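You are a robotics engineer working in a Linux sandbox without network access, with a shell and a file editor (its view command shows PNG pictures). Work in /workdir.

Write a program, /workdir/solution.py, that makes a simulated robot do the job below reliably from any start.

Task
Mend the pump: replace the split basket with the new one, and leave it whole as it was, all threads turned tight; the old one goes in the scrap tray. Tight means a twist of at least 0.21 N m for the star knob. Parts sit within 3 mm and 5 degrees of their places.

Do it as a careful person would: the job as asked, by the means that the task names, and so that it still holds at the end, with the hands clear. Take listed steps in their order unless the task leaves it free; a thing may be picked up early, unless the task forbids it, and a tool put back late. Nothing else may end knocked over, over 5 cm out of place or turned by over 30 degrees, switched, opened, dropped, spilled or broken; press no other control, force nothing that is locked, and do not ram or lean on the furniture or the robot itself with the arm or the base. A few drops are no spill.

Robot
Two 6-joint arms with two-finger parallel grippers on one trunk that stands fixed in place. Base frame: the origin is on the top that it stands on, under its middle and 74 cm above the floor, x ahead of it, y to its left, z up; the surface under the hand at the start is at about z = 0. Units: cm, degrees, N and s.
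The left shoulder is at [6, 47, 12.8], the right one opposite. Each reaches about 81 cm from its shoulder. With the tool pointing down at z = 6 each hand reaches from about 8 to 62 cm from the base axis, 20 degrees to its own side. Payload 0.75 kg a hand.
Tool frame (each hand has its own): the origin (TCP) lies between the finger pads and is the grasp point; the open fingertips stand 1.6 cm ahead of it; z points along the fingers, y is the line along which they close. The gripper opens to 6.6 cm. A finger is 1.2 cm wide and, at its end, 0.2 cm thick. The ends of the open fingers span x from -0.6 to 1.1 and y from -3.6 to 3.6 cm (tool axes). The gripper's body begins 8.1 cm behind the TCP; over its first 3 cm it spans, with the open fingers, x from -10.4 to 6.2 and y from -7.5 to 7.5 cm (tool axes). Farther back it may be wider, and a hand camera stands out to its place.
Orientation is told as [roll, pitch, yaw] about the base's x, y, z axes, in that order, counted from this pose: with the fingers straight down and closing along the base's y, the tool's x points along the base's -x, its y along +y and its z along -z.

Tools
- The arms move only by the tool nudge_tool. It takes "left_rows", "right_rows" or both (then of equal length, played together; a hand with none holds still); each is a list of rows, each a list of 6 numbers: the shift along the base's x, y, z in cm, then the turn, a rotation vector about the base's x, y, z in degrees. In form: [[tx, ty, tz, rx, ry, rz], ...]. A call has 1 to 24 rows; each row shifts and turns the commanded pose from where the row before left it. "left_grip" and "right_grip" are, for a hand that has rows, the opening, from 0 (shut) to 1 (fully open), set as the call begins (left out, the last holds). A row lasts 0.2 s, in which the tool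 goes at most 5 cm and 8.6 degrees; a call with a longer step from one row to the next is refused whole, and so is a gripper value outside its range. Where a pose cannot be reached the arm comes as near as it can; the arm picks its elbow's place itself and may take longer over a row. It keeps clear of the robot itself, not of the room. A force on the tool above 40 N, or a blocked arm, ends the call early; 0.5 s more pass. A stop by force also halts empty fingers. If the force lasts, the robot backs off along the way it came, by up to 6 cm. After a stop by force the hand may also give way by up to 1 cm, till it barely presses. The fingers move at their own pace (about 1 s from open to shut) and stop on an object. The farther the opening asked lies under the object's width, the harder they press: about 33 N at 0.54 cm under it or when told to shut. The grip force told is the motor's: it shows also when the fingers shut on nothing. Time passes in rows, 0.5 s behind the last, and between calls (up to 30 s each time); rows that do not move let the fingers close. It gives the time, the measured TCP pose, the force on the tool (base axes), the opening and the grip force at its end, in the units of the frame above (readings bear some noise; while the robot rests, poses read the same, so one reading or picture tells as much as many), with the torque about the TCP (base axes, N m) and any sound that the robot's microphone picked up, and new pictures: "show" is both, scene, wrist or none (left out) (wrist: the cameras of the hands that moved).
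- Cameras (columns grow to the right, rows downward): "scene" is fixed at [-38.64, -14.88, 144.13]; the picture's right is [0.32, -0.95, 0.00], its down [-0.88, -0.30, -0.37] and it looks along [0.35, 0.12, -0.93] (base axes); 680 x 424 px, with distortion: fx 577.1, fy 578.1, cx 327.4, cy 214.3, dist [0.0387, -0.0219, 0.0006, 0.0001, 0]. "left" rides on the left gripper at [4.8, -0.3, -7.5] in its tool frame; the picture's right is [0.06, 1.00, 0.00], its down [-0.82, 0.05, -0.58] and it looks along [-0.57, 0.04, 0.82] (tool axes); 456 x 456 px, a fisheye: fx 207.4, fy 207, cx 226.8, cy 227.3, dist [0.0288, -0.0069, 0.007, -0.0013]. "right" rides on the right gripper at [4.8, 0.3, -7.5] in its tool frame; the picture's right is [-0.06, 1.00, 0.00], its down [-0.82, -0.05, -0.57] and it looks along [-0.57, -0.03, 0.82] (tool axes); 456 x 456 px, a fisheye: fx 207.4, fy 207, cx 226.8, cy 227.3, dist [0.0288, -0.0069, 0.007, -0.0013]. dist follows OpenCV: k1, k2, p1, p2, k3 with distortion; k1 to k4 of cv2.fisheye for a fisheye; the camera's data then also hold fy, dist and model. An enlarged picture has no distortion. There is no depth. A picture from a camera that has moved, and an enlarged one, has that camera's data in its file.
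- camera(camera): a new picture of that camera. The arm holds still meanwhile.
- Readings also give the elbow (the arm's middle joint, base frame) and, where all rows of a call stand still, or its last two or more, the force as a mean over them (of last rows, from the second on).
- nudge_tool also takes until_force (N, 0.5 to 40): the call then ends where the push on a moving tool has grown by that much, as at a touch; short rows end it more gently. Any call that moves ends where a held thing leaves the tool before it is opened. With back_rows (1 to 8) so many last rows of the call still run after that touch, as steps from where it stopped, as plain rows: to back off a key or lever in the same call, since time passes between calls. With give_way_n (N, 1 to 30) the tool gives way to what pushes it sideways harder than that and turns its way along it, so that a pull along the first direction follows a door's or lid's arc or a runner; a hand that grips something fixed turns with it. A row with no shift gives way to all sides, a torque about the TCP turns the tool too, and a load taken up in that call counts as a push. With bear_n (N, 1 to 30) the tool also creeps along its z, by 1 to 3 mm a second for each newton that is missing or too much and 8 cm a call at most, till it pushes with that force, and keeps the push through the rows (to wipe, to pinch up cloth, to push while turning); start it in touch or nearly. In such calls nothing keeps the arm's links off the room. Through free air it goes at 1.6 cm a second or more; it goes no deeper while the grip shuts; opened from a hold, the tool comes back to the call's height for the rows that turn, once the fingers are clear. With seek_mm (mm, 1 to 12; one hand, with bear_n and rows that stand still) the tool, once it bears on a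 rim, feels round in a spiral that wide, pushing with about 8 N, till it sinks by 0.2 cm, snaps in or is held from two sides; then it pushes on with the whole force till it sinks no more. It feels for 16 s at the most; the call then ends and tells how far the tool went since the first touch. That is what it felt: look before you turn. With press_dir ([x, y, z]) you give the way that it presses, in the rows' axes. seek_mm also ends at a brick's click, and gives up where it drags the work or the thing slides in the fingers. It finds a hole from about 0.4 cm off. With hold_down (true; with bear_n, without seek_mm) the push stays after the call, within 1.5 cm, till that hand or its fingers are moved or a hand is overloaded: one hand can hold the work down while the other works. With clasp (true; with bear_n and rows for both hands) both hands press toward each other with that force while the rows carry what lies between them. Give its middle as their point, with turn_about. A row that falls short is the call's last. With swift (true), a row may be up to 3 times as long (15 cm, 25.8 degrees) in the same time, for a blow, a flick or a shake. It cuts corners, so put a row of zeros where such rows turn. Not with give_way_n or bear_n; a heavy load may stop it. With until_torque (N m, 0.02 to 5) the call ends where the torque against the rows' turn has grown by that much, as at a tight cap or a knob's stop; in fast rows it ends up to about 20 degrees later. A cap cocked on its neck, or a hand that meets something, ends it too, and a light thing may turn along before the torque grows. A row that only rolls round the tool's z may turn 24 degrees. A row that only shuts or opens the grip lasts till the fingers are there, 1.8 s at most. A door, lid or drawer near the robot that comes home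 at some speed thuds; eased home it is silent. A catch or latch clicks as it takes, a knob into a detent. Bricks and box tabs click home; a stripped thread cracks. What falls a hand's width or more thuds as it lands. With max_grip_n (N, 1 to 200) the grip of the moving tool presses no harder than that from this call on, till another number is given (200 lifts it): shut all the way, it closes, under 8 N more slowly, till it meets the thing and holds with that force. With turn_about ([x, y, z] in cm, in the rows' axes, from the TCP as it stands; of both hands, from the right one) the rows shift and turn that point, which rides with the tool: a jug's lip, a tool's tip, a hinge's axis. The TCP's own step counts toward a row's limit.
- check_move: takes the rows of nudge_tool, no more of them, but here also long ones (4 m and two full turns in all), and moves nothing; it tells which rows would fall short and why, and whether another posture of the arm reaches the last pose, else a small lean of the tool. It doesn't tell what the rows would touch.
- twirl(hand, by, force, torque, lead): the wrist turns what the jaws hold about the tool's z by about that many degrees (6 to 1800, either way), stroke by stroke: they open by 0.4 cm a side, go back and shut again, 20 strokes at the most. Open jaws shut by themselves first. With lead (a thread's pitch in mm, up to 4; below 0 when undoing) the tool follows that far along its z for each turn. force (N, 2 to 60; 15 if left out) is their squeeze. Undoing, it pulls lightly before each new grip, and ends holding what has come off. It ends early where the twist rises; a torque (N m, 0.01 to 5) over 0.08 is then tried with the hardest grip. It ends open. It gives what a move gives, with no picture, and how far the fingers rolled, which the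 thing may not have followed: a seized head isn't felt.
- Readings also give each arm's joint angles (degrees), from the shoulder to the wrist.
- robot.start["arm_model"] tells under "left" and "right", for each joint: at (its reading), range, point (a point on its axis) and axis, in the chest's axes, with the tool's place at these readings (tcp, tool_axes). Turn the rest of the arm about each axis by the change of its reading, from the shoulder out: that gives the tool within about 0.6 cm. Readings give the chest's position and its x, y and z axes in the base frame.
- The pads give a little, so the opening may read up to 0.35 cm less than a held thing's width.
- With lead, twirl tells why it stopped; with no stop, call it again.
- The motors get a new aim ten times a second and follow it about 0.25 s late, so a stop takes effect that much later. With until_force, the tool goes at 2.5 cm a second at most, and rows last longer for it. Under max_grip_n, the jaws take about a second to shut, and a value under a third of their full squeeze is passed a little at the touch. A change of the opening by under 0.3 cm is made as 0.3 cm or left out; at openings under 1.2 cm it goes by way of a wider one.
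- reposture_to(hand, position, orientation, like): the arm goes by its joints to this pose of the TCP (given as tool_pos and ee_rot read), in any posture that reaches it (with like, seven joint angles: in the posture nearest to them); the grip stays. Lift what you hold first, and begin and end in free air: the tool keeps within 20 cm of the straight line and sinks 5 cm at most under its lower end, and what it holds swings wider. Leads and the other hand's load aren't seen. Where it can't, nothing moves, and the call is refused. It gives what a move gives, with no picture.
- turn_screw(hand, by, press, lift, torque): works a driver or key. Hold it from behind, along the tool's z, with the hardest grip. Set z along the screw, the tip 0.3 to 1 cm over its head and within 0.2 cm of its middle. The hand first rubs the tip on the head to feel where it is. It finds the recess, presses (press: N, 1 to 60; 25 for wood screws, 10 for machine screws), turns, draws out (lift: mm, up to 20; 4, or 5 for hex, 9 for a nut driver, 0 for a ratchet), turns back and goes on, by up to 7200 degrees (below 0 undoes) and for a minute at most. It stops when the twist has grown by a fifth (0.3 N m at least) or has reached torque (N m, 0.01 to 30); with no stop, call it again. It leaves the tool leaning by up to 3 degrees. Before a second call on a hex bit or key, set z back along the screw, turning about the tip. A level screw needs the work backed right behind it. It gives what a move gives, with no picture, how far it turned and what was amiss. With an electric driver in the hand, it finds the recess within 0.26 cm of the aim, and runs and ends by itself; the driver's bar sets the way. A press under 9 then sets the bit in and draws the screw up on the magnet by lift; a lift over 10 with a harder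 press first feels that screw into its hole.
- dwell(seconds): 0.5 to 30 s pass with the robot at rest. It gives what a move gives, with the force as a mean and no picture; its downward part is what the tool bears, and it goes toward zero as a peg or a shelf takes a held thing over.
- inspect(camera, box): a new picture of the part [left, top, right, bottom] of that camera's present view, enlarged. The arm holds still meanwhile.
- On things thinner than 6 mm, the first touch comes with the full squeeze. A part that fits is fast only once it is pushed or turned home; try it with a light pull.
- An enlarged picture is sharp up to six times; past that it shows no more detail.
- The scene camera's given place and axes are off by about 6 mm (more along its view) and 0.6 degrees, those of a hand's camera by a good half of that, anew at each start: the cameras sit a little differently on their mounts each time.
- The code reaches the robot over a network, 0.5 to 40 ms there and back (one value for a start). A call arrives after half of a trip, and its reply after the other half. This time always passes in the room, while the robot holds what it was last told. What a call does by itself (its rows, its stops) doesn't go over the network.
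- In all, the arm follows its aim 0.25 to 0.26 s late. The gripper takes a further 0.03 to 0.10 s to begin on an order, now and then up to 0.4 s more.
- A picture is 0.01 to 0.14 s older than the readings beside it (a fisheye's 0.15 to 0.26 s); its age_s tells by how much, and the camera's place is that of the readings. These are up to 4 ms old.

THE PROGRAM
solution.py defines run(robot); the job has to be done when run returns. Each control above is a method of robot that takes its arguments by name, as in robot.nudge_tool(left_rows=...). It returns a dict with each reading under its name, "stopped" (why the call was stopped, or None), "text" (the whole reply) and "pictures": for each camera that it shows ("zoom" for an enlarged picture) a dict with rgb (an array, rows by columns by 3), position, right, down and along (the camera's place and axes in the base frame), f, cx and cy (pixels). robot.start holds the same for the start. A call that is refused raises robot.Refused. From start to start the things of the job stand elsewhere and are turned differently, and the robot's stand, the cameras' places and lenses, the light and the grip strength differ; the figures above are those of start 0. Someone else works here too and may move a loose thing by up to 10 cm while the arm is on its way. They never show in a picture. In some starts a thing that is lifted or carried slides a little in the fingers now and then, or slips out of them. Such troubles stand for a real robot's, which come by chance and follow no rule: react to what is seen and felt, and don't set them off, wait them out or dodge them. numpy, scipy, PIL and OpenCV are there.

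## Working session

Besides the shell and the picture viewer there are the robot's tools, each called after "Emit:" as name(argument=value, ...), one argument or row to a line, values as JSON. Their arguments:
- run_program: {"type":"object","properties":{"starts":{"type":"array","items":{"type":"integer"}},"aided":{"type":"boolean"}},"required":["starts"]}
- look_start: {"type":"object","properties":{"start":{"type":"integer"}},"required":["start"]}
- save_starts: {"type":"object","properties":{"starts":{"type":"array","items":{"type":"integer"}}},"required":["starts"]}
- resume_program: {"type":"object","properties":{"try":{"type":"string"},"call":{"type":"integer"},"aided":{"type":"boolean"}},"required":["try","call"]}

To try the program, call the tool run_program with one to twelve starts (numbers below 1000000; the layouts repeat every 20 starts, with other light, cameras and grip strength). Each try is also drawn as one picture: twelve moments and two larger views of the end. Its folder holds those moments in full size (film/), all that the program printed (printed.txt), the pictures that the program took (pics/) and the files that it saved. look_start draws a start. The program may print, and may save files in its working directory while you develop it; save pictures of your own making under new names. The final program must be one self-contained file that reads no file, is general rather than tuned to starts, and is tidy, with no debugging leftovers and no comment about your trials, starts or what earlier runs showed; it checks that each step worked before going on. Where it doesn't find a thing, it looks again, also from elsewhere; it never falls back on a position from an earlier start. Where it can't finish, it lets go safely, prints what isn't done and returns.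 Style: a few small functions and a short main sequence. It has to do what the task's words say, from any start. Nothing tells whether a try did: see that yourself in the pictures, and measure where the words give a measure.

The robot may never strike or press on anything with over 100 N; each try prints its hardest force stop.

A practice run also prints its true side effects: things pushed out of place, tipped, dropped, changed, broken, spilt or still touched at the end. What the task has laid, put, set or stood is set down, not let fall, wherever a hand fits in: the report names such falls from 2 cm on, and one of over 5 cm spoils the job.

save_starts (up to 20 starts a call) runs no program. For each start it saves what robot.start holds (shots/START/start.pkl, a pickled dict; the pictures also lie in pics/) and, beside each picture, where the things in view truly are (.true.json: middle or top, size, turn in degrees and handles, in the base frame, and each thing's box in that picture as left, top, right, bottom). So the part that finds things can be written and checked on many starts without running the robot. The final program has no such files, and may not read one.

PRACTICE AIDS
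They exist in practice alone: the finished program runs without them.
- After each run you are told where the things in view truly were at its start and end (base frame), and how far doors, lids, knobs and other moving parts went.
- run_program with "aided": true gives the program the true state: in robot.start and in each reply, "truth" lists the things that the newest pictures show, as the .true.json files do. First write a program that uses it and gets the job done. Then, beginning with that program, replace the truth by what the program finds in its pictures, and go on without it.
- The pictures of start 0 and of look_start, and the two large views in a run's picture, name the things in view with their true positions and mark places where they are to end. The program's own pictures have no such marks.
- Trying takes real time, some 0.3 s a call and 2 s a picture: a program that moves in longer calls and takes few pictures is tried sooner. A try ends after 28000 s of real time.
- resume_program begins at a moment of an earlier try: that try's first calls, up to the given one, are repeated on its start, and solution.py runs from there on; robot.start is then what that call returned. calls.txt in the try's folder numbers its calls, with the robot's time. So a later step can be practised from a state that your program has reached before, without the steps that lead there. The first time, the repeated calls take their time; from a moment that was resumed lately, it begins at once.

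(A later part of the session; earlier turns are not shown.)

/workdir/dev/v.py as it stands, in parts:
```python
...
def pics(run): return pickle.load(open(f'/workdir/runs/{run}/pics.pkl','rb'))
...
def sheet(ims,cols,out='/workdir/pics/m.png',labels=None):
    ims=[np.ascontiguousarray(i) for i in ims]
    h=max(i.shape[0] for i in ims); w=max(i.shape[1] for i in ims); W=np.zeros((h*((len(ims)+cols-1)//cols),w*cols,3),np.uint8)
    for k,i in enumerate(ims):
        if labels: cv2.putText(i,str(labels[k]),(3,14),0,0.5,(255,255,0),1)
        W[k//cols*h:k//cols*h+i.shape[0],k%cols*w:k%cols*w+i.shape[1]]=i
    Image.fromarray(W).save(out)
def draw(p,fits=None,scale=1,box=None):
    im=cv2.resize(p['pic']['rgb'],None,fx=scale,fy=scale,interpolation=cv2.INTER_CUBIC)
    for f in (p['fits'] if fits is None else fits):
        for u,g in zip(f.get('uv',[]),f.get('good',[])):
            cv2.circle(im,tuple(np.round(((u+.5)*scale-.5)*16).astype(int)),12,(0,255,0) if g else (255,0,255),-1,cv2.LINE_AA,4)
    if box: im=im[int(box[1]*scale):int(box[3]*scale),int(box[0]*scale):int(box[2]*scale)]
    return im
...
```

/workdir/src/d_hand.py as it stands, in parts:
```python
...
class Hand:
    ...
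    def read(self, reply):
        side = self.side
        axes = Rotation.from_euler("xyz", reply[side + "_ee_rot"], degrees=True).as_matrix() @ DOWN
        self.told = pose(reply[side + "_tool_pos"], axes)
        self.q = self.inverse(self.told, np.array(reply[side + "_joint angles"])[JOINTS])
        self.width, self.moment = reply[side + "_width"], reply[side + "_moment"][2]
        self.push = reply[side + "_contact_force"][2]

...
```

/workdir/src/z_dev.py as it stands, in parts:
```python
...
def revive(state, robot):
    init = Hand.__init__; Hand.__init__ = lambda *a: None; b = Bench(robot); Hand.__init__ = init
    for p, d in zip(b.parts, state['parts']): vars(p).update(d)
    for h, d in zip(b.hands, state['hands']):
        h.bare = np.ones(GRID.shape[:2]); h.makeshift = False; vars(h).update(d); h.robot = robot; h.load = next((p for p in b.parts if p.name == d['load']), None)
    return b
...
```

```bash
cd /workdir; cat build.py; cat dev/x_top.py; cat dev/v.py; cat dev/c.py; cat dev/sub.py; cat dev/moved.py; ls runs | tail -20; ls runs/030_start60
```

```text
import sys,glob,re
args=dict(a.split('=') if '=' in a else (a,1) for a in sys.argv[1:])
s=''.join(open(f).read() for f in sorted(glob.glob('/workdir/src/[a-y]_*.py')))
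if 'final' in args:
    s=''.join(l for l in s.splitlines(True) if not l.rstrip().endswith('# dev'))
else:
    z=open('/workdir/src/z_dev.py').read()
    if 'resume' in args:
        r,k=args['resume'].split(':'); z=z.replace('RESUME = None',f'RESUME = ({r!r},{k})')
        import pickle; print('call',pickle.load(open(f'/workdir/runs/{r}/ck{k}.pkl','rb'))[0])
    if 'stop' in args: z=z.replace('STOP = None','STOP = '+args['stop'])
    s+=z
    if 'extra' in args: s+=open(args['extra']).read()
open(args.get('out','/workdir/solution.py'),'w').write(s); compile(s,'solution.py','exec'); print(len(s.splitlines()),'lines')

_steps0 = _steps
def _steps(bench):
    S = list(_steps0(bench))
    yield from S[:6]
    rng = np.random.default_rng(int(abs(bench.hands[0].seat[0, 3]) * 1e5))
    def trial(k):
        part = bench.lid if k == 0 else bench.knobs[k % 2]
        hand = bench.use(bench.nearest(part)[0])
        home = part.place
        take(bench, hand, part)
        for _ in range(300):
            a, d = rng.uniform(0, 6.28), rng.uniform(5, 11); xy = home[:2, 3] + d * np.array([np.cos(a), np.sin(a)])
            if k == 0:
                P = level(*xy, 0, rng.uniform(0, 360)); tool = P @ inv(hand.grip)
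                if bench.room(hand, np.array([[*xy, 1]]), part)[0] > 8.5 and hand.bare[tuple(((xy - GRID[0, 0]) / CELL).astype(int))] > 6 and effort(bench, hand, part, tool) < np.inf and (effort(bench, hand, part, tool) > 40 or _ > 200): break
            else:
                tool = pointing((*xy, 4.3), rng.uniform(0, 360), -45)
                if bench.room(hand, np.array([[*xy, 1]]), part)[0] > 3.5 and hand.bare[tuple(((xy - GRID[0, 0]) / CELL).astype(int))] > 3 and effort(bench, hand, part, tool, 0, 1) < np.inf and hand.can_pass([hand.aloft(tool), tool]): break
        hand.travel(raised(tool, 4)); hand.move(tool); hand.load = None; hand.nudge([STILL], opening=6); hand.shift(6); hand.picture()
        part.place = home
        t = min((t for t in D['truth'] if t['name'] in ('star knob', 'strainer lid')), key=lambda t: norm(t['centre'][:2] - xy)); t0 = D['t']
        transfer(bench, hand, part, install if k == 0 else lambda bench, hand: stand(bench, hand, free_place(bench, hand, part)))
        print('topple', k, t['centre'], t['tilt'], t['yaw'], 'took %.0f' % (D['t'] - t0))
    for k in range(5):
        yield 'topple', lambda k=k: trial(k)
import sys, pickle, glob, subprocess
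from PIL import Image
subprocess.run([sys.executable,'/workdir/build.py','out=/workdir/dev/cur.py'],capture_output=True)
exec(open('/workdir/dev/cur.py').read())
def pics(run): return pickle.load(open(f'/workdir/runs/{run}/pics.pkl','rb'))
def calls(run): return pickle.load(open(f'/workdir/runs/{run}/calls.pkl','rb'))
def sheet(ims,cols,out='/workdir/pics/m.png',labels=None):
    ims=[np.ascontiguousarray(i) for i in ims]
    h=max(i.shape[0] for i in ims); w=max(i.shape[1] for i in ims); W=np.zeros((h*((len(ims)+cols-1)//cols),w*cols,3),np.uint8)
    for k,i in enumerate(ims):
        if labels: cv2.putText(i,str(labels[k]),(3,14),0,0.5,(255,255,0),1)
        W[k//cols*h:k//cols*h+i.shape[0],k%cols*w:k%cols*w+i.shape[1]]=i
    Image.fromarray(W).save(out)
def draw(p,fits=None,scale=1,box=None):
    im=cv2.resize(p['pic']['rgb'],None,fx=scale,fy=scale,interpolation=cv2.INTER_CUBIC)
    for f in (p['fits'] if fits is None else fits):
        for u,g in zip(f.get('uv',[]),f.get('good',[])):
            cv2.circle(im,tuple(np.round(((u+.5)*scale-.5)*16).astype(int)),12,(0,255,0) if g else (255,0,255),-1,cv2.LINE_AA,4)
    if box: im=im[int(box[1]*scale):int(box[3]*scale),int(box[0]*scale):int(box[2]*scale)]
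    return im
def state(p):
    b=revive(p['state'],None); D['bench']=b; h=b.hands[p['side']=='right']; return b,h,View(p['pic'])
if __name__=='__main__' and sys.argv[0].endswith('v.py'):
    # v.py cols scale box|- run:n,n,n ...
    cols,scale=int(sys.argv[1]),float(sys.argv[2]); bx=None if sys.argv[3]=='-' else [int(x) for x in sys.argv[3].split(',')]
    ims=[];lab=[]
    for a in sys.argv[4:]:
        r,ns=a.split(':'); P=pics(r)
        for n in ns.split(','):
            raw=n.endswith('r'); p=P[int(n.rstrip('r'))]; F=p['fits'] if len(p['fits'])<4 else [max(p['fits'],key=lambda f:f['share'])]
            ims.append(draw(p,[] if raw else F,scale,bx)); lab.append(f"{r[-7:]}:{n} "+' '.join('%.2f'%f['share'] for f in F))
    sheet(ims,cols,labels=lab)
import sys,pickle,numpy as np
np.set_printoptions(precision=2,suppress=True,linewidth=220)
run,side,a,b=sys.argv[1],sys.argv[2],int(sys.argv[3]),int(sys.argv[4])
C=pickle.load(open(f'/workdir/runs/{run}/calls.pkl','rb'))
base=int(open(f'/workdir/runs/{run}/log.txt').read().split()[0])
for i in range(a,b+1):
    n,kw,r=C[i-1-base]
    if n=='check_move': continue
    rows=np.array(kw.get(side+'_rows',[[0]*6]))
    print(i,'%.1f'%r['time_s'],len(rows),rows.sum(0),{k:(round(v,2) if isinstance(v,float) else v) for k,v in kw.items() if 'rows' not in k} or '','P',r[side+'_tool_pos'],'R',r[side+'_ee_rot'],'F',r[side+'_contact_force'],'M',r[side+'_moment'],'w',r[side+'_width'],'STOP' if r['stopped'] else '')
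    if len(sys.argv)>5:
        for t in r.get('truth',[]):
            if sys.argv[5] in t['name'] and 'foot_top_z' in t: print('      ',t['name'],t['centre'],t['foot_top_z'],t['yaw'],t['tilt'])
def sub(p,*pairs):
    p='/workdir/src/'+p; s=open(p).read()
    for a,b in pairs:
        assert s.count(a)==1,(p,a,s.count(a)); s=s.replace(a,b)
    open(p,'w').write(s)
def func(p,name,text,method=False):
    import re
    p='/workdir/src/'+p; s=open(p).read(); ind='    ' if method else ''
    a=s.index('\n'+ind+'def '+name+'(')+1
    m=re.search(r'\n\n    def |\n\n\n' if method else r'\n\n\n',s[a:]); b=a+m.start() if m else len(s)-1
    s=s[:a]+text.strip('\n')+s[b:] if text else s[:a-(1 if method else 2)]+s[b+1:]
    open(p,'w').write(s)
import pickle,glob,sys,numpy as np
for run in sorted(glob.glob('/workdir/runs/'+sys.argv[1]+'*')):
    try: C=pickle.load(open(f'{run}/calls.pkl','rb'))
    except Exception: continue
    last={}; out=[]
    for i,(n,kw,r) in enumerate(C):
        if not r.get('truth') or 'left_tool_pos' not in r: continue
        for t in r['truth']:
            if 'centre' not in t: continue
            c=np.array(t['centre']); name=t['name']
            if name=='star knob':
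                pump=[u for u in r['truth'] if u['name']=='pool pump']
                py=pump[0]['centre'][1] if pump else last.get('pool pump',[0,0])[1]
                name+=' L' if c[1]>py else ' R'
            if name in last:
                d=np.linalg.norm(c-last[name])
                held=any(np.linalg.norm(np.array(r[s+'_tool_pos'])-c)<7 and r[s+'_grasp_force']>5 for s in('left','right'))
                if d>0.8 and not held: out.append(f"   {i+1} t{r['time_s']:.0f} {name} {last[name]} -> {c} tilt {t['tilt']} yaw {t['yaw']}")
            last[name]=c
    if out: print(run.split('/')[-1],len(C)); print('\n'.join(out[:6]))
027_start25
027_start26
027_start27
027_start28
027_start29
027_start30
027_start31
028_start40
028_start43
028_start45
028_start49
029_start44
029_start48
029_start51
030_start60
030_start61
030_start62
030_start64
030_start66
030_start70
calls.pkl
calls.txt
ck0.pkl
ck1.pkl
ck2.pkl
ck3.pkl
ck4.pkl
ck5.pkl
ck6.pkl
ck7.pkl
ck8.pkl
ck9.pkl
film
film.png
log.txt
pics
pics.pkl
printed.txt
solution.py
```

```bash
cd /workdir; grep -n "" runs/030_start60/log.txt | tail -150 | cut -c1-220
```

```text
556: 620 773.9     shift -> 4.77 
557: 621 774.6     locate left star knob pic80 1 [0.94] (16.60 17.72 1.41 y90 t90.0) tilt 90
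558: 621 774.6   take left left star knob
559: 621 774.6     approach left left star knob
560: 622 774.6       easiest -> (16.60 17.72 1.41 y90 t90.0) (2.36 0.00 2.48 y-90 t53.0) tool (19.98 17.70 1.96 y-0 t37.0) q [ 48.  23. 110.  28.  75.  33.]
561: 626 780.9       locate left star knob pic81 2 [0.91 0.68] (16.69 17.75 1.32 y90 t90.0) tilt 90
562: 627 782.1     settle ->  e [-0.06 -0.09  0.15  0.11  0.04 -0.35]
563: 629 783.6     settle ->  e [ 0.01  0.05 -0.19  0.02  0.16 -0.09]
564: 630 784.7     close_on ->  w 3.22 (4.31 18.95 1.67 y1 t37.1)
565: 630 784.7        TRUE star knob [18.6, 18.0, 1.5] foot -0.7 yaw 90.0 tilt 90
566: 631 785.4     shift -> 2.66 
567: 633 788.3     measure left left star knob -> (17.91 17.43 22.01 y90 t52.1) 0.78 pic82 d [ 0.03  0.21 -0.06 -0.65 -0.41 -0.18]
568: 633 788.3     see_load -> True off [ -0.48   0.     0.03 -41.05  40.58 -82.77]
569: 633 788.3        TRUE star knob [19.5, 17.5, 23.1] foot 20.3 yaw 108.0 tilt 53
570: 633 788.3   free_place left left star knob
571: 633 788.3     FAILED easiest the left hand cannot get at the left star knob's place
572: 634 788.3     easiest -> (18.40 18.00 0.00 y60 t0.0) (2.53 0.03 2.35 y-90 t52.3) tool (18.13 18.15 3.44 y-30 t52.3) q [ 94.   3. 151. -93.  45. 144.]
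573: 634 788.3   stand left (18.40 18.00 0.00 y60 t0.0)
574: 638 795.7     measure left left star knob -> (18.36 18.19 5.04 y59 t0.7) 0.79 pic83 d [ 0.01 -0.21 -0.13  0.34 -0.21 -0.04]
575: 638 795.7     see_load -> True off [ -0.52   0.     0.3  -41.43  40.69 -82.56]
576: 638 795.7        TRUE star knob [18.3, 18.6, 7.0] foot 5.1 yaw 89.0 tilt 1
577: 639 796.7     settle ->  e [ 0.12  0.07  0.24 -0.33 -0.08  0.14]
578: 645 801.2     shift -> 0.01 
579: 645 801.2     sink -> 0.53 e [ 0.09 -0.11  0.54 -0.43 -0.17  0.29] F [-0.5, -0.8, -5.2]
580: 645 801.2        TRUE star knob [18.4, 18.3, 1.8] foot 0.0 yaw 90.0 tilt 0
581: 646 803.0     let_go ->  
582: 647 803.9     shift -> 4.81 
583: 648 804.6     locate left star knob pic84 1 [0.85] (18.27 17.99 -0.04 y60 t0.0) tilt 0
584: 648 804.6   take left left star knob
585: 648 804.6     approach left left star knob
586: 649 804.6       easiest -> (18.27 17.99 -0.04 y0 t0.0) (0.00 0.00 3.80 y-0 t0.0) tool (18.27 17.99 3.76 y0 t0.0) q [ 67.   4. 125.   0.  51.  65.]
587: 653 813.1       locate left star knob pic85 1 [0.9] (18.35 18.11 -0.09 y0 t0.0) tilt 0
588: 654 814.1     settle ->  e [ 0.05 -0.07  0.13  0.23 -0.03 -0.1 ]
589: 655 814.9     settle ->  e [-0.07 -0.06  0.05 -0.17  0.19 -0.21]
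590: 656 816.0     close_on ->  w 2.81 (2.52 19.24 3.60 y0 t0.1)
591: 657 816.9     shift -> 2.80 
592: 659 819.8     measure left left star knob -> (18.46 17.71 20.85 y0 t0.5) 0.95 pic86 d [-0.01  0.01  0.14 -0.03  0.38 -0.  ]
593: 659 819.8     see_load -> True off [-0.01  0.01 -0.14  0.03  0.38  0.  ]
594: 659 819.8        TRUE star knob [18.6, 17.8, 22.7] foot 20.9 yaw 90.0 tilt 0
595: 659 819.8   free_place left left star knob
596: 660 819.8     easiest -> (17.20 22.00 0.00 y-90 t0.0) (0.01 0.01 3.66 y0 t0.4) tool (17.19 22.01 3.66 y-90 t0.4) q [ 66.  -3. 134.   0.  49. -26.]
597: 660 819.8   stand left (17.20 22.00 0.00 y-90 t0.0)
598: 663 826.2     measure left left star knob -> (16.86 22.29 4.97 y-90 t0.3) 0.94 pic87 d [-0.   -0.01  0.03 -0.03 -0.49  0.05]
599: 663 826.2     see_load -> True off [ 0.02  0.   -0.18  0.06 -0.11 -0.05]
600: 663 826.2        TRUE star knob [17.0, 22.5, 6.8] foot 5.0 yaw 0.0 tilt 0
601: 664 827.3     settle ->  e [-0.03 -0.02  0.06 -0.29  0.06 -0.  ]
602: 669 830.9     shift -> 0.01 
603: 669 830.9     sink -> 0.68 e [-0.01 -0.01  0.69 -0.19  0.07 -0.11] F [-1.0, -3.1, -1.8]
604: 669 830.9        TRUE star knob [17.3, 22.2, 1.8] foot 0.0 yaw 0.0 tilt 0
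605: 670 832.0     let_go ->  
606: 670 832.0        TRUE star knob [17.4, 22.2, 1.8] foot 0.0 yaw 0.0 tilt 0
607: 671 833.0     shift -> 4.57 
608: 672 833.7     locate left star knob pic88 1 [0.74] (17.22 21.95 0.02 y-90 t0.0) tilt 0
609: 672 833.7 === STEP 9 topple
610: 675 839.8 take right right star knob
611: 675 839.8   approach right right star knob
612: 676 839.8     easiest -> (28.12 -22.78 -0.16 y60 t0.0) (0.00 0.00 3.80 y-0 t0.0) tool (28.12 -22.78 3.64 y60 t0.0) q [ 47.   6. 122.  -0.  49.  -7.]
613: 680 845.4     locate right star knob pic89 1 [0.98] (28.13 -22.70 -0.29 y60 t0.0) tilt 0
614: 681 846.4   settle ->  e [-0.02 -0.04  0.02  0.25  0.05 -0.22]
615: 682 847.3   settle ->  e [ 0.01 -0.03 -0.06  0.2  -0.03  0.05]
616: 683 848.5   close_on ->  w 2.81 (12.89 -22.19 3.31 y59 t0.5)
617: 683 848.5      TRUE star knob [29.1, -23.1, 1.8] foot 0.0 yaw -151.0 tilt 1
618: 684 849.4   shift -> 2.86 
619: 686 852.2   measure right right star knob -> (28.68 -22.41 21.16 y59 t0.5) 0.94 pic90 d [ 0.07  0.02  0.38  0.3   0.39 -0.36]
620: 686 852.2   see_load -> True off [-0.1  -0.   -0.38 -0.3   0.39  0.36]
621: 686 852.2      TRUE star knob [29.6, -22.6, 23.1] foot 21.2 yaw -151.0 tilt 1
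622: 692 861.6 shift -> 6.09 
623: 693 862.3 transfer right right star knob
624: 693 862.3   take right right star knob
625: 693 862.3     approach right right star knob
626: 694 862.3       easiest -> (28.12 -22.78 -0.16 y60 t0.0) (0.00 0.00 3.80 y-0 t0.0) tool (28.12 -22.78 3.64 y60 t0.0) q [ 47.   6. 122.  -0.  49.  -7.]
627: 698 870.3       locate right star knob pic92 1 [0.] False
628: 698 870.3       find right star knob
629: 698 870.3         locate right star knob pic92 56 [0.92 0.91 0.73 0.71] (24.43 -30.58 3.40 y-115 t0.0) tilt 180
630: 698 870.3          TRUE star knob [25.3, -30.7, 1.8] foot 0.0 yaw 33.0 tilt 180
631: 699 870.3       easiest -> (24.43 -30.58 3.40 y-55 t0.0) (0.48 0.00 0.06 y90 t37.0) tool (24.77 -30.34 3.16 y35 t37.0) q [ 39.  18. 115.   2.  81.   9.]
632: 703 882.8       locate right star knob pic93 1 [0.98] (24.36 -30.59 3.38 y-55 t0.0) tilt 180
633: 705 884.5     settle ->  e [ 0.    0.06 -0.1   0.25  0.1   0.06]
634: 707 886.0     settle ->  e [-0.02 -0.05 -0.19  0.05  0.1  -0.04]
635: 708 887.5     close_on ->  w 1.36 (9.43 -29.59 2.93 y34 t37.0)
636: 708 887.5        TRUE star knob [25.3, -30.7, 1.8] foot 0.0 yaw 34.0 tilt 180
637: 709 888.2     shift -> 2.82 
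638: 711 891.1     measure right right star knob -> (24.63 -30.49 24.37 y-55 t36.5) 0.98 pic94 d [-0.02 -0.01  0.    0.54 -0.24  0.31]
639: 711 891.1     see_load -> True off [  -1.77   -0.04    3.13 -106.68  105.95  -34.89]
640: 711 891.1        TRUE star knob [26.2, -30.1, 23.2] foot 20.9 yaw 34.0 tilt 143
641: 711 891.1   free_place right right star knob
642: 711 891.1     FAILED easiest the right hand cannot get at the right star knob's place
643: 712 891.1     easiest -> (29.20 -22.30 1.52 y180 t90.0) (0.49 -0.02 0.07 y90 t36.5) tool (29.18 -22.07 1.96 y90 t53.5) q [  21.   11.  143.   90.   46. -143.]
644: 712 891.1   stand right (29.20 -22.30 1.52 y180 t90.0)
645: 715 898.6     measure right right star knob -> (29.21 -22.50 6.81 y144 t89.3) 0.83 pic95 d [-0.01  0.09 -0.11 -0.26  0.03 -0.19]
646: 715 898.6     see_load -> True off [  -1.79   -0.04    2.98 -106.32  105.96  -35.07]
647: 715 898.6        TRUE star knob [30.4, -21.1, 7.0] foot 5.5 yaw -112.0 tilt 89
648: 717 900.4     settle ->  e [-0.09  0.08 -0.06  0.01  0.03  0.41]
649: 723 904.9     shift -> 0.03 
650: 723 904.9     sink -> 0.47 e [0.07 0.08 0.49 0.77 0.05 0.13] F [0.3, -0.5, -0.2]
651: 723 904.9        TRUE star knob [30.5, -20.8, 1.5] foot 0.0 yaw -82.0 tilt 89
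652: 724 906.3     let_go ->  
653: 724 906.3        TRUE star knob [30.5, -20.8, 1.5] foot 0.0 yaw -91.0 tilt 90
654: 725 907.2     shift -> 4.47 
655: 726 907.9     locate right star knob pic96 1 [0.8] (29.31 -22.26 1.15 y180 t90.0) tilt 90
656: 726 907.9   take right right star knob
657: 726 907.9     approach right right star knob
658: 727 907.9       easiest -> (29.31 -22.26 1.15 y180 t90.0) (2.36 0.00 2.48 y-90 t53.0) tool (29.31 -18.87 1.71 y90 t37.0) q [ 60.  33.  91. -18.  86. -19.]
659: 730 915.2       !! stopped stopped in row 7 (right hand): the force on the tool passed its limit at 46 N (the readings are from after the stop); the commanded pose is now the measured one
660: 730 915.2       FAILED approach the right hand was stopped: stopped in row 7 (right hand): the force on the tool passed its limit at 46 N (the readings are from after the stop); the commanded pose is now the measure
661: 730 915.2     FAILED take the right hand was stopped: stopped in row 7 (right hand): the force on the tool passed its limit at 46 N (the readings are from after the stop); the commanded pose is now the measured one
662: 732 917.7   take right right star knob
663: 732 917.7     approach right right star knob
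664: 733 917.7       easiest -> (29.31 -22.26 1.15 y180 t90.0) (2.36 0.00 2.48 y-90 t53.0) tool (29.31 -18.87 1.71 y90 t37.0) q [ 60.  33.  91. -18.  86. -19.]
665: 737 921.8       locate right star knob pic97 2 [0.76 0.67] (29.58 -22.45 1.17 y179 t90.0) tilt 90
666: 738 922.9     !! stopped stopped in row 2 (right hand): the force on the tool passed its limit at 40 N (the readings are from after the stop); the commanded pose is now the measured one
667: 738 922.9     FAILED settle the right hand was stopped: stopped in row 2 (right hand): the force on the tool passed its limit at 40 N (the readings are from after the stop); the commanded pose is now the measured on
668: 738 922.9     FAILED take the right hand was stopped: stopped in row 2 (right hand): the force on the tool passed its limit at 40 N (the readings are from after the stop); the commanded pose is now the measured one
669: 740 925.6   take right right star knob
670: 740 925.6     approach right right star knob
671: 741 925.6       easiest -> (29.58 -22.45 1.17 y179 t90.0) (2.36 0.00 2.48 y-90 t53.0) tool (29.62 -19.07 1.73 y89 t37.0) q [ 59.  33.  91. -18.  86. -19.]
672: 743 928.6       !! stopped stopped in row 7 (right hand): the force on the tool passed its limit at 44 N (the readings are from after the stop); the commanded pose is now the measured one
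673: 743 928.6       FAILED approach the right hand was stopped: stopped in row 7 (right hand): the force on the tool passed its limit at 44 N (the readings are from after the stop); the commanded pose is now the measure
674: 743 928.6     FAILED take the right hand was stopped: stopped in row 7 (right hand): the force on the tool passed its limit at 44 N (the readings are from after the stop); the commanded pose is now the measured one
675: 745 931.0   take right right star knob
676: 745 931.0     approach right right star knob
677: 746 931.0       easiest -> (29.58 -22.45 1.17 y179 t90.0) (2.36 0.00 2.48 y-90 t53.0) tool (29.62 -19.07 1.73 y89 t37.0) q [ 59.  33.  91. -18.  86. -19.]
678: 749 934.8       !! stopped stopped in row 7 (right hand): the force on the tool passed its limit at 51 N (the readings are from after the stop); the commanded pose is now the measured one
679: 749 934.8       FAILED approach the right hand was stopped: stopped in row 7 (right hand): the force on the tool passed its limit at 51 N (the readings are from after the stop); the commanded pose is now the measure
680: 749 934.8     FAILED take the right hand was stopped: stopped in row 7 (right hand): the force on the tool passed its limit at 51 N (the readings are from after the stop); the commanded pose is now the measured one
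681: 751 937.4   take right right star knob
682: 751 937.4     approach right right star knob
683: 752 937.4       easiest -> (29.58 -22.45 1.17 y179 t90.0) (2.36 0.00 2.48 y-90 t53.0) tool (29.62 -19.07 1.73 y89 t37.0) q [ 59.  33.  91. -18.  86. -19.]
684: 754 940.3       !! stopped stopped in row 7 (right hand): the force on the tool passed its limit at 52 N (the readings are from after the stop); the commanded pose is now the measured one
685: 754 940.3       FAILED approach the right hand was stopped: stopped in row 7 (right hand): the force on the tool passed its limit at 52 N (the readings are from after the stop); the commanded pose is now the measure
686: 754 940.3     FAILED take the right hand was stopped: stopped in row 7 (right hand): the force on the tool passed its limit at 52 N (the readings are from after the stop); the commanded pose is now the measured one
687: 756 942.7   take right right star knob
688: 756 942.7     approach right right star knob
689: 757 942.7       easiest -> (29.58 -22.45 1.17 y179 t90.0) (2.36 0.00 2.48 y-90 t53.0) tool (29.62 -19.07 1.73 y89 t37.0) q [ 59.  33.  91. -18.  86. -19.]
690: 760 946.3       !! stopped stopped in row 7 (right hand): the force on the tool passed its limit at 43 N (the readings are from after the stop); the commanded pose is now the measured one
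691: 760 946.3       FAILED approach the right hand was stopped: stopped in row 7 (right hand): the force on the tool passed its limit at 43 N (the readings are from after the stop); the commanded pose is now the measure
692: 760 946.3     FAILED take the right hand was stopped: stopped in row 7 (right hand): the force on the tool passed its limit at 43 N (the readings are from after the stop); the commanded pose is now the measured one
693: 762 948.7   take right right star knob
694: 762 948.7     approach right right star knob
695: 763 948.7       easiest -> (29.58 -22.45 1.17 y179 t90.0) (2.36 0.00 2.48 y-90 t53.0) tool (29.62 -19.07 1.73 y89 t37.0) q [ 59.  33.  91. -18.  86. -19.]
696: 766 952.5       !! stopped stopped in row 7 (right hand): the force on the tool passed its limit at 54 N (the readings are from after the stop); the commanded pose is now the measured one
697: 766 952.5       FAILED approach the right hand was stopped: stopped in row 7 (right hand): the force on the tool passed its limit at 54 N (the readings are from after the stop); the commanded pose is now the measure
698: 766 952.5     FAILED take the right hand was stopped: stopped in row 7 (right hand): the force on the tool passed its limit at 54 N (the readings are from after the stop); the commanded pose is now the measured one
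699: 768 955.0   take right right star knob
700: 768 955.0     approach right right star knob
701: 769 955.0       easiest -> (29.58 -22.45 1.17 y179 t90.0) (2.36 0.00 2.48 y-90 t53.0) tool (29.62 -19.07 1.73 y89 t37.0) q [ 59.  33.  91. -18.  86. -19.]
702: 771 958.1       !! stopped stopped in row 7 (right hand): the force on the tool passed its limit at 42 N (the readings are from after the stop); the commanded pose is now the measured one
703: 771 958.1       FAILED approach the right hand was stopped: stopped in row 7 (right hand): the force on the tool passed its limit at 42 N (the readings are from after the stop); the commanded pose is now the measure
704: 771 958.1     FAILED take the right hand was stopped: stopped in row 7 (right hand): the force on the tool passed its limit at 42 N (the readings are from after the stop); the commanded pose is now the measured one
705: 773 960.6   FAILED transfer the right star knob could not be moved
```

```bash
cd /workdir; python3 dev/c.py 030_start60 right 726 752; python3 dev/v.py 3 1 - 030_start60:96r,97r,95r; ls runs/030_start60/film runs/030_start60/pics | head -40
```

```text
726 907.9 1 [0. 0. 0. 0. 0. 0.] {'show': 'wrist'} P [29.79, -22.62, 5.72] R [4.0, -51.2, 82.0] F [0.5, -0.9, -6.3] M [-0.03, -0.15, -0.1] w 5.16 
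728 912.2 18 [  0.04   1.05  18.99 -48.   -12.19   7.27] {'right_grip': 0.79} P [30.25, -21.22, 24.34] R [-0.8, -1.8, 85.7] F [1.3, -0.3, -4.9] M [0.09, 0.0, 0.09] w 5.16 
729 913.0 1 [-0.15  3.03 -0.26 -0.21 -0.65 -1.48] {'right_grip': 0.79} P [29.85, -18.41, 24.6] R [-2.4, -2.0, 84.2] F [-5.1, -6.2, -4.5] M [0.01, 0.1, 0.11] w 5.16 
730 915.2 7 [ -0.13  -0.16 -17.32 -36.59   1.78   0.54] {'right_grip': 0.79} P [30.25, -18.57, 10.54] R [-5.9, 30.9, 83.2] F [1.2, 0.2, 2.3] M [0.35, -0.11, 0.2] w 5.16 STOP
731 916.0 1 [0. 0. 0. 0. 0. 0.] {'right_grip': 0.76} P [30.25, -18.56, 10.53] R [-5.9, 30.8, 83.2] F [0.6, 0.9, 2.2] M [0.28, -0.14, 0.12] w 5.16 
732 917.7 6 [ 0.18 -0.14 14.7  34.12 -0.64  0.1 ]  P [30.48, -18.55, 24.4] R [-2.0, -1.8, 84.0] F [-1.1, -0.2, -3.4] M [-0.11, 0.0, -0.12] w 5.16 
734 918.4 1 [ 0.   -0.    0.33  0.65 -0.1   0.  ] {'right_grip': 0.79} P [30.41, -18.45, 24.73] R [-1.7, -2.5, 84.0] F [0.7, 0.5, -3.8] M [0.0, -0.13, -0.11] w 5.16 
735 919.1 1 [-0.72  0.15 -0.24 -0.46 -0.1   0.2 ] {'right_grip': 0.79} P [30.19, -18.39, 24.99] R [-2.2, -3.2, 84.0] F [6.8, 6.5, 4.1] M [-0.07, 0.01, 0.11] w 5.16 
736 921.1 7 [ -0.36   0.01 -18.   -38.     1.94   0.92] {'right_grip': 0.79} P [29.61, -18.64, 8.71] R [-5.2, 32.3, 83.7] F [-4.5, -21.0, 19.8] M [4.08, 0.36, 0.2] w 5.16 
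737 921.8 1 [0. 0. 0. 0. 0. 0.] {'show': 'wrist'} P [29.9, -19.05, 8.75] R [-5.3, 33.2, 83.4] F [-7.9, -18.1, 20.0] M [3.15, 0.25, 0.95] w 5.16 
738 922.9 2 [ 0.25  0.63 -5.09 -0.6   0.04 -0.93]  P [30.37, -19.42, 8.65] R [-4.6, 33.8, 84.0] F [-3.1, -8.2, 7.6] M [1.45, 0.04, 0.45] w 5.16 STOP
739 923.6 1 [0. 0. 0. 0. 0. 0.] {'right_grip': 0.76} P [30.35, -19.43, 8.67] R [-4.7, 33.8, 83.8] F [2.9, 3.5, 3.0] M [0.63, 0.11, 0.64] w 5.16 
740 925.6 7 [ 0.19 -0.13 16.55 36.92 -2.14 -0.41]  P [30.42, -19.18, 24.44] R [-1.8, -2.3, 83.3] F [-0.2, 1.2, -3.8] M [-0.12, 0.02, -0.12] w 5.16 
742 926.3 1 [-0.22  0.92 -0.36 -0.74  0.39  0.32] {'right_grip': 0.79} P [30.22, -18.52, 24.84] R [-2.4, -2.7, 84.0] F [-4.7, -6.7, -4.2] M [0.1, 0.02, 0.09] w 5.16 
743 928.6 7 [ -0.19  -0.25 -17.54 -37.28   2.13   0.22] {'right_grip': 0.79} P [30.44, -18.94, 10.32] R [-6.0, 30.6, 82.0] F [-0.1, -1.3, 0.5] M [-0.09, -0.03, -0.03] w 5.16 STOP
744 929.3 1 [0. 0. 0. 0. 0. 0.] {'right_grip': 0.76} P [30.43, -18.94, 10.32] R [-6.0, 30.6, 82.0] F [-0.4, -0.9, 0.0] M [-0.1, -0.09, -0.04] w 5.16 
745 931.0 6 [ 0.18 -0.14 14.9  33.94 -1.2   0.15]  P [30.64, -18.87, 24.4] R [-1.8, -1.7, 83.1] F [-0.1, 2.1, -4.2] M [-0.12, 0.0, -0.11] w 5.16 
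747 931.8 1 [-0.   -0.    0.33  0.74 -0.31  0.  ] {'right_grip': 0.79} P [30.7, -18.8, 24.87] R [-2.1, -3.1, 83.1] F [1.7, 3.0, -3.1] M [0.0, -0.03, -0.09] w 5.16 
748 932.5 1 [-0.45  0.46 -0.68 -1.37  0.68  0.51] {'right_grip': 0.79} P [30.42, -18.63, 24.87] R [-2.1, -2.9, 83.6] F [0.4, -0.3, -0.5] M [0.09, 0.04, 0.1] w 5.16 
749 934.8 7 [ -0.39  -0.13 -17.57 -37.48   1.99   0.7 ] {'right_grip': 0.79} P [30.21, -19.04, 9.64] R [-4.8, 31.3, 82.3] F [3.3, 6.2, -2.1] M [-0.14, -0.1, -0.09] w 5.16 STOP
750 935.5 1 [0. 0. 0. 0. 0. 0.] {'right_grip': 0.76} P [30.19, -19.03, 9.67] R [-4.8, 31.2, 82.3] F [3.4, 5.9, -2.6] M [-0.11, -0.1, -0.09] w 5.16 
751 937.4 7 [ 0.18 -0.13 15.55 34.4  -2.43 -0.19]  P [30.42, -18.93, 24.95] R [-1.8, -2.4, 83.1] F [-0.2, 2.0, -3.8] M [-0.1, -0.01, -0.09] w 5.16 
runs/030_start60/film:
00_0s.png
01_37s.png
02_73s.png
03_113s.png
04_156s.png
05_219s.png
06_340s.png
07_468s.png
08_620s.png
09_726s.png
10_852s.png
11_966s.png

runs/030_start60/pics:
000_left.json
000_left.png
000_right.json
000_right.png
000_scene.json
000_scene.png
008_left.json
008_left.png
012_left.json
012_left.png
015_left.json
015_left.png
019_left.json
019_left.png
023_left.json
023_left.png
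027_left.json
027_left.png
030_left.json
030_left.png
036_left.json
036_left.png
044_right.json
044_right.png
049_right.json
```

View /workdir/start0/pics/000_scene.png

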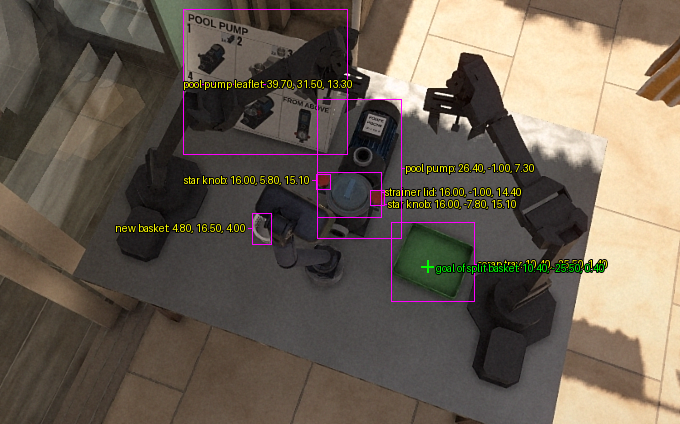

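```bash
cd /workdir; cat > dev/t1.py <<'E'
exec(open('/workdir/dev/v.py').read().split("if __name__")[0])
import json
for s in range(20):
    try: T=json.load(open(f'shots/{s}/pics/000_scene.true.json'))
    except Exception as e:
        print(s,e); continue
    T=T if isinstance(T,list) else T.get('things',T)
    d={t['name']:t for t in T}
    L=d.get('pool pump leaflet'); P=d['pool pump']
    print(s,P['centre'],L and {k:L[k] for k in L if k in('centre','size','yaw')}, d.get('new basket',{}).get('centre'), d.get('scrap tray',{}).get('centre'))
ims=[]
for r in ('030_start60','030_start61','030_start64','030_start70'):
    b=revive(pickle.load(open(f'runs/{r}/ck7.pkl','rb'))[1],None)
    for h in b.hands:
        im=cv2.applyColorMap(np.clip(h.bare*30,0,255).astype(np.uint8),cv2.COLORMAP_VIRIDIS)[...,::-1].copy(); im[h.bare==0]=0
        ims.append(cv2.resize(im[::-1,::-1],None,fx=1.5,fy=1.5,interpolation=0))
sheet(ims,4)
E
python3 dev/t1.py
```

```text
0 [26.4, -1.0, 7.3] {'centre': [39.7, 31.5, 13.3], 'size': [42.0, 19.3, 26.5], 'yaw': -88.0} [4.8, 16.5, 4.0] [10.4, -25.5, 1.4]
1 [26.4, -1.0, 7.3] {'centre': [45.2, 32.8, 13.3], 'size': [42.0, 19.3, 26.5], 'yaw': -91.0} [15.8, 19.9, 4.0] [21.5, -28.4, 1.4]
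2 [26.4, 4.0, 7.3] {'centre': [46.3, 37.1, 13.3], 'size': [42.0, 19.3, 26.5], 'yaw': -97.0} [17.7, 25.3, 4.0] [21.4, -23.8, 1.4]
3 [36.4, 4.0, 7.3] {'centre': [55.1, 38.1, 13.3], 'size': [42.0, 19.3, 26.5], 'yaw': -93.0} [27.9, 27.8, 4.0] [33.8, -20.9, 1.4]
4 [36.4, 4.0, 7.3] {'centre': [52.2, 38.8, 13.3], 'size': [42.0, 19.3, 26.5], 'yaw': -75.0} [29.7, 30.3, 4.0] [39.5, -26.5, 1.4]
5 [36.4, -6.0, 7.3] {'centre': [56.9, 27.7, 13.3], 'size': [42.0, 19.3, 26.5], 'yaw': -92.0} [9.5, 12.2, 4.0] [30.5, -37.9, 1.4]
6 [31.4, -1.0, 7.3] {'centre': [42.7, 33.3, 13.3], 'size': [42.0, 19.3, 26.5], 'yaw': -93.0} [5.0, 11.5, 4.0] [25.5, -24.5, 1.4]
7 [26.4, 4.0, 7.3] {'centre': [39.7, 36.2, 13.3], 'size': [42.0, 19.3, 26.5], 'yaw': -78.0} [12.7, 26.2, 4.0] [28.9, -28.5, 1.4]
8 [31.4, -6.0, 7.3] {'centre': [52.7, 26.4, 13.3], 'size': [42.0, 19.3, 26.5], 'yaw': -87.0} [27.8, 17.1, 4.0] [33.6, -27.5, 1.4]
9 [36.4, 9.0, 7.3] {'centre': [54.9, 41.7, 13.3], 'size': [42.0, 19.3, 26.5], 'yaw': -88.0} [27.0, 36.4, 4.0] None
10 [36.4, 4.0, 7.3] {'centre': [56.1, 39.1, 13.3], 'size': [42.0, 19.3, 26.5], 'yaw': -81.0} [20.4, 20.5, 4.0] None
11 [31.4, -1.0, 7.3] {'centre': [48.4, 33.0, 13.3], 'size': [42.0, 19.3, 26.5], 'yaw': -91.0} [27.9, 24.0, 4.0] [24.3, -26.0, 1.4]
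12 [36.4, 9.0, 7.3] {'centre': [53.9, 42.7, 13.3], 'size': [42.0, 19.3, 26.5], 'yaw': -97.0} [22.1, 31.5, 4.0] None
13 [26.4, 4.0, 7.3] {'centre': [43.6, 40.1, 13.3], 'size': [42.0, 19.3, 26.5], 'yaw': -97.0} [12.7, 21.6, 4.0] [21.8, -27.5, 1.4]
14 [31.4, 4.0, 7.3] {'centre': [43.8, 36.5, 13.3], 'size': [42.0, 19.3, 26.5], 'yaw': -108.0} [16.7, 25.0, 4.0] [21.7, -19.5, 1.4]
15 [26.4, 4.0, 7.3] {'centre': [41.8, 38.9, 13.3], 'size': [42.0, 19.3, 26.5], 'yaw': -73.0} [9.0, 20.2, 4.0] [9.4, -20.4, 1.4]
16 [31.4, -1.0, 7.3] {'centre': [39.0, 36.4, 13.3], 'size': [42.0, 19.3, 26.5], 'yaw': -94.0} [19.7, 23.8, 4.0] [15.9, -29.0, 1.4]
17 [26.4, 4.0, 7.3] {'centre': [43.9, 38.0, 13.3], 'size': [42.0, 19.3, 26.5], 'yaw': -89.0} [22.2, 30.1, 4.0] [20.1, -21.7, 1.4]
18 [31.4, -1.0, 7.3] {'centre': [51.4, 31.0, 13.3], 'size': [42.0, 19.3, 26.5], 'yaw': -89.0} [25.2, 18.1, 4.0] [15.7, -21.8, 1.4]
19 [26.4, 4.0, 7.3] {'centre': [44.4, 37.5, 13.3], 'size': [42.0, 19.3, 26.5], 'yaw': -93.0} [17.4, 20.1, 4.0] [22.9, -24.6, 1.4]
```

View /workdir/pics/m.png

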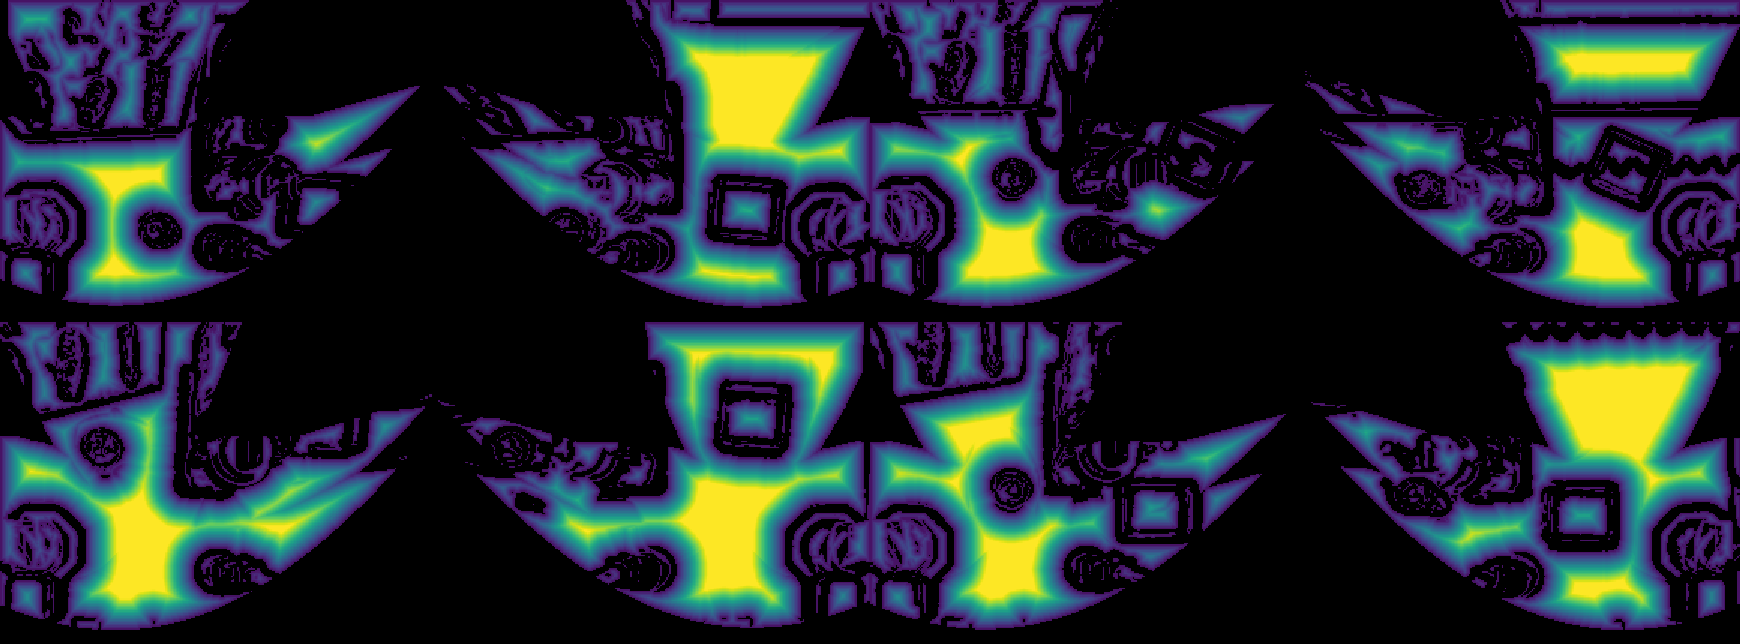

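```bash
cd /workdir; cat > dev/t1.py <<'E'
exec(open('/workdir/dev/v.py').read().split("if __name__")[0])
ims=[]
for r in ('030_start60','030_start61','030_start64','027_start27'):
    P=pics(r)
    L=[p for p in P[:22] if p.get('side')=='left']
    print([(p['n'],np.round(p['pic']['position'])) for p in L])
    ims+=[draw(L[0],[]),draw(L[2],[]),draw(L[-1],[])]
sheet(ims,3)
import json
T=json.load(open(f'shots/0/pics/000_scene.true.json'))
print([t for t in (T if isinstance(T,list) else T['things']) if 'leaflet' in t['name']])
E
python3 dev/t1.py
```

```text
[(0, array([15., 24., 40.])), (1, array([ 1., 24., 37.])), (2, array([19., 12., 36.])), (3, array([29., 31., 41.])), (4, array([21., 22., 37.])), (5, array([11.,  5., 32.])), (6, array([13.,  2., 32.])), (7, array([14., 10., 32.])), (14, array([15., 24., 41.])), (17, array([15., 24., 41.])), (18, array([ 1., 24., 37.])), (19, array([21.,  6., 29.])), (20, array([11.,  6., 32.])), (21, array([19., 28., 16.]))]
[(0, array([15., 24., 40.])), (1, array([14., 17., 37.])), (2, array([12.,  6., 32.])), (3, array([14.,  2., 32.])), (4, array([15., 11., 32.])), (11, array([14., 24., 41.])), (14, array([14., 24., 41.])), (15, array([ 1., 24., 37.])), (16, array([22.,  7., 28.])), (17, array([12.,  7., 33.])), (18, array([ 5., 30., 16.])), (19, array([ 5., 30., 16.]))]
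[(0, array([15., 24., 40.])), (1, array([17., 18., 37.])), (2, array([21., 10., 31.])), (3, array([23.,  7., 32.])), (4, array([24., 15., 32.])), (11, array([15., 24., 41.])), (12, array([15., 24., 40.])), (13, array([ 1., 24., 37.])), (14, array([15., 24., 40.])), (15, array([ 1., 24., 37.])), (16, array([30., 11., 29.])), (17, array([21., 10., 32.])), (18, array([14., 35., 16.])), (19, array([14., 34., 17.]))]
[(0, array([15., 24., 40.])), (1, array([14., 18., 37.])), (2, array([11.,  9., 31.])), (3, array([13.,  6., 31.])), (4, array([13., 14., 31.])), (14, array([16., 23., 40.])), (15, array([16., 23., 40.])), (16, array([ 2., 23., 37.])), (17, array([16., 23., 40.])), (18, array([ 2., 23., 37.])), (19, array([20., 11., 29.])), (20, array([11., 10., 32.])), (21, array([20., 25., 16.]))]
[{'name': 'pool pump leaflet', 'centre': [39.7, 31.5, 13.3], 'size': [42.0, 19.3, 26.5], 'yaw': -88.0, 'tilt': 0, 'foot_top_z': [0.0, 26.5], 'box': [183, 9, 347, 154]}]
```

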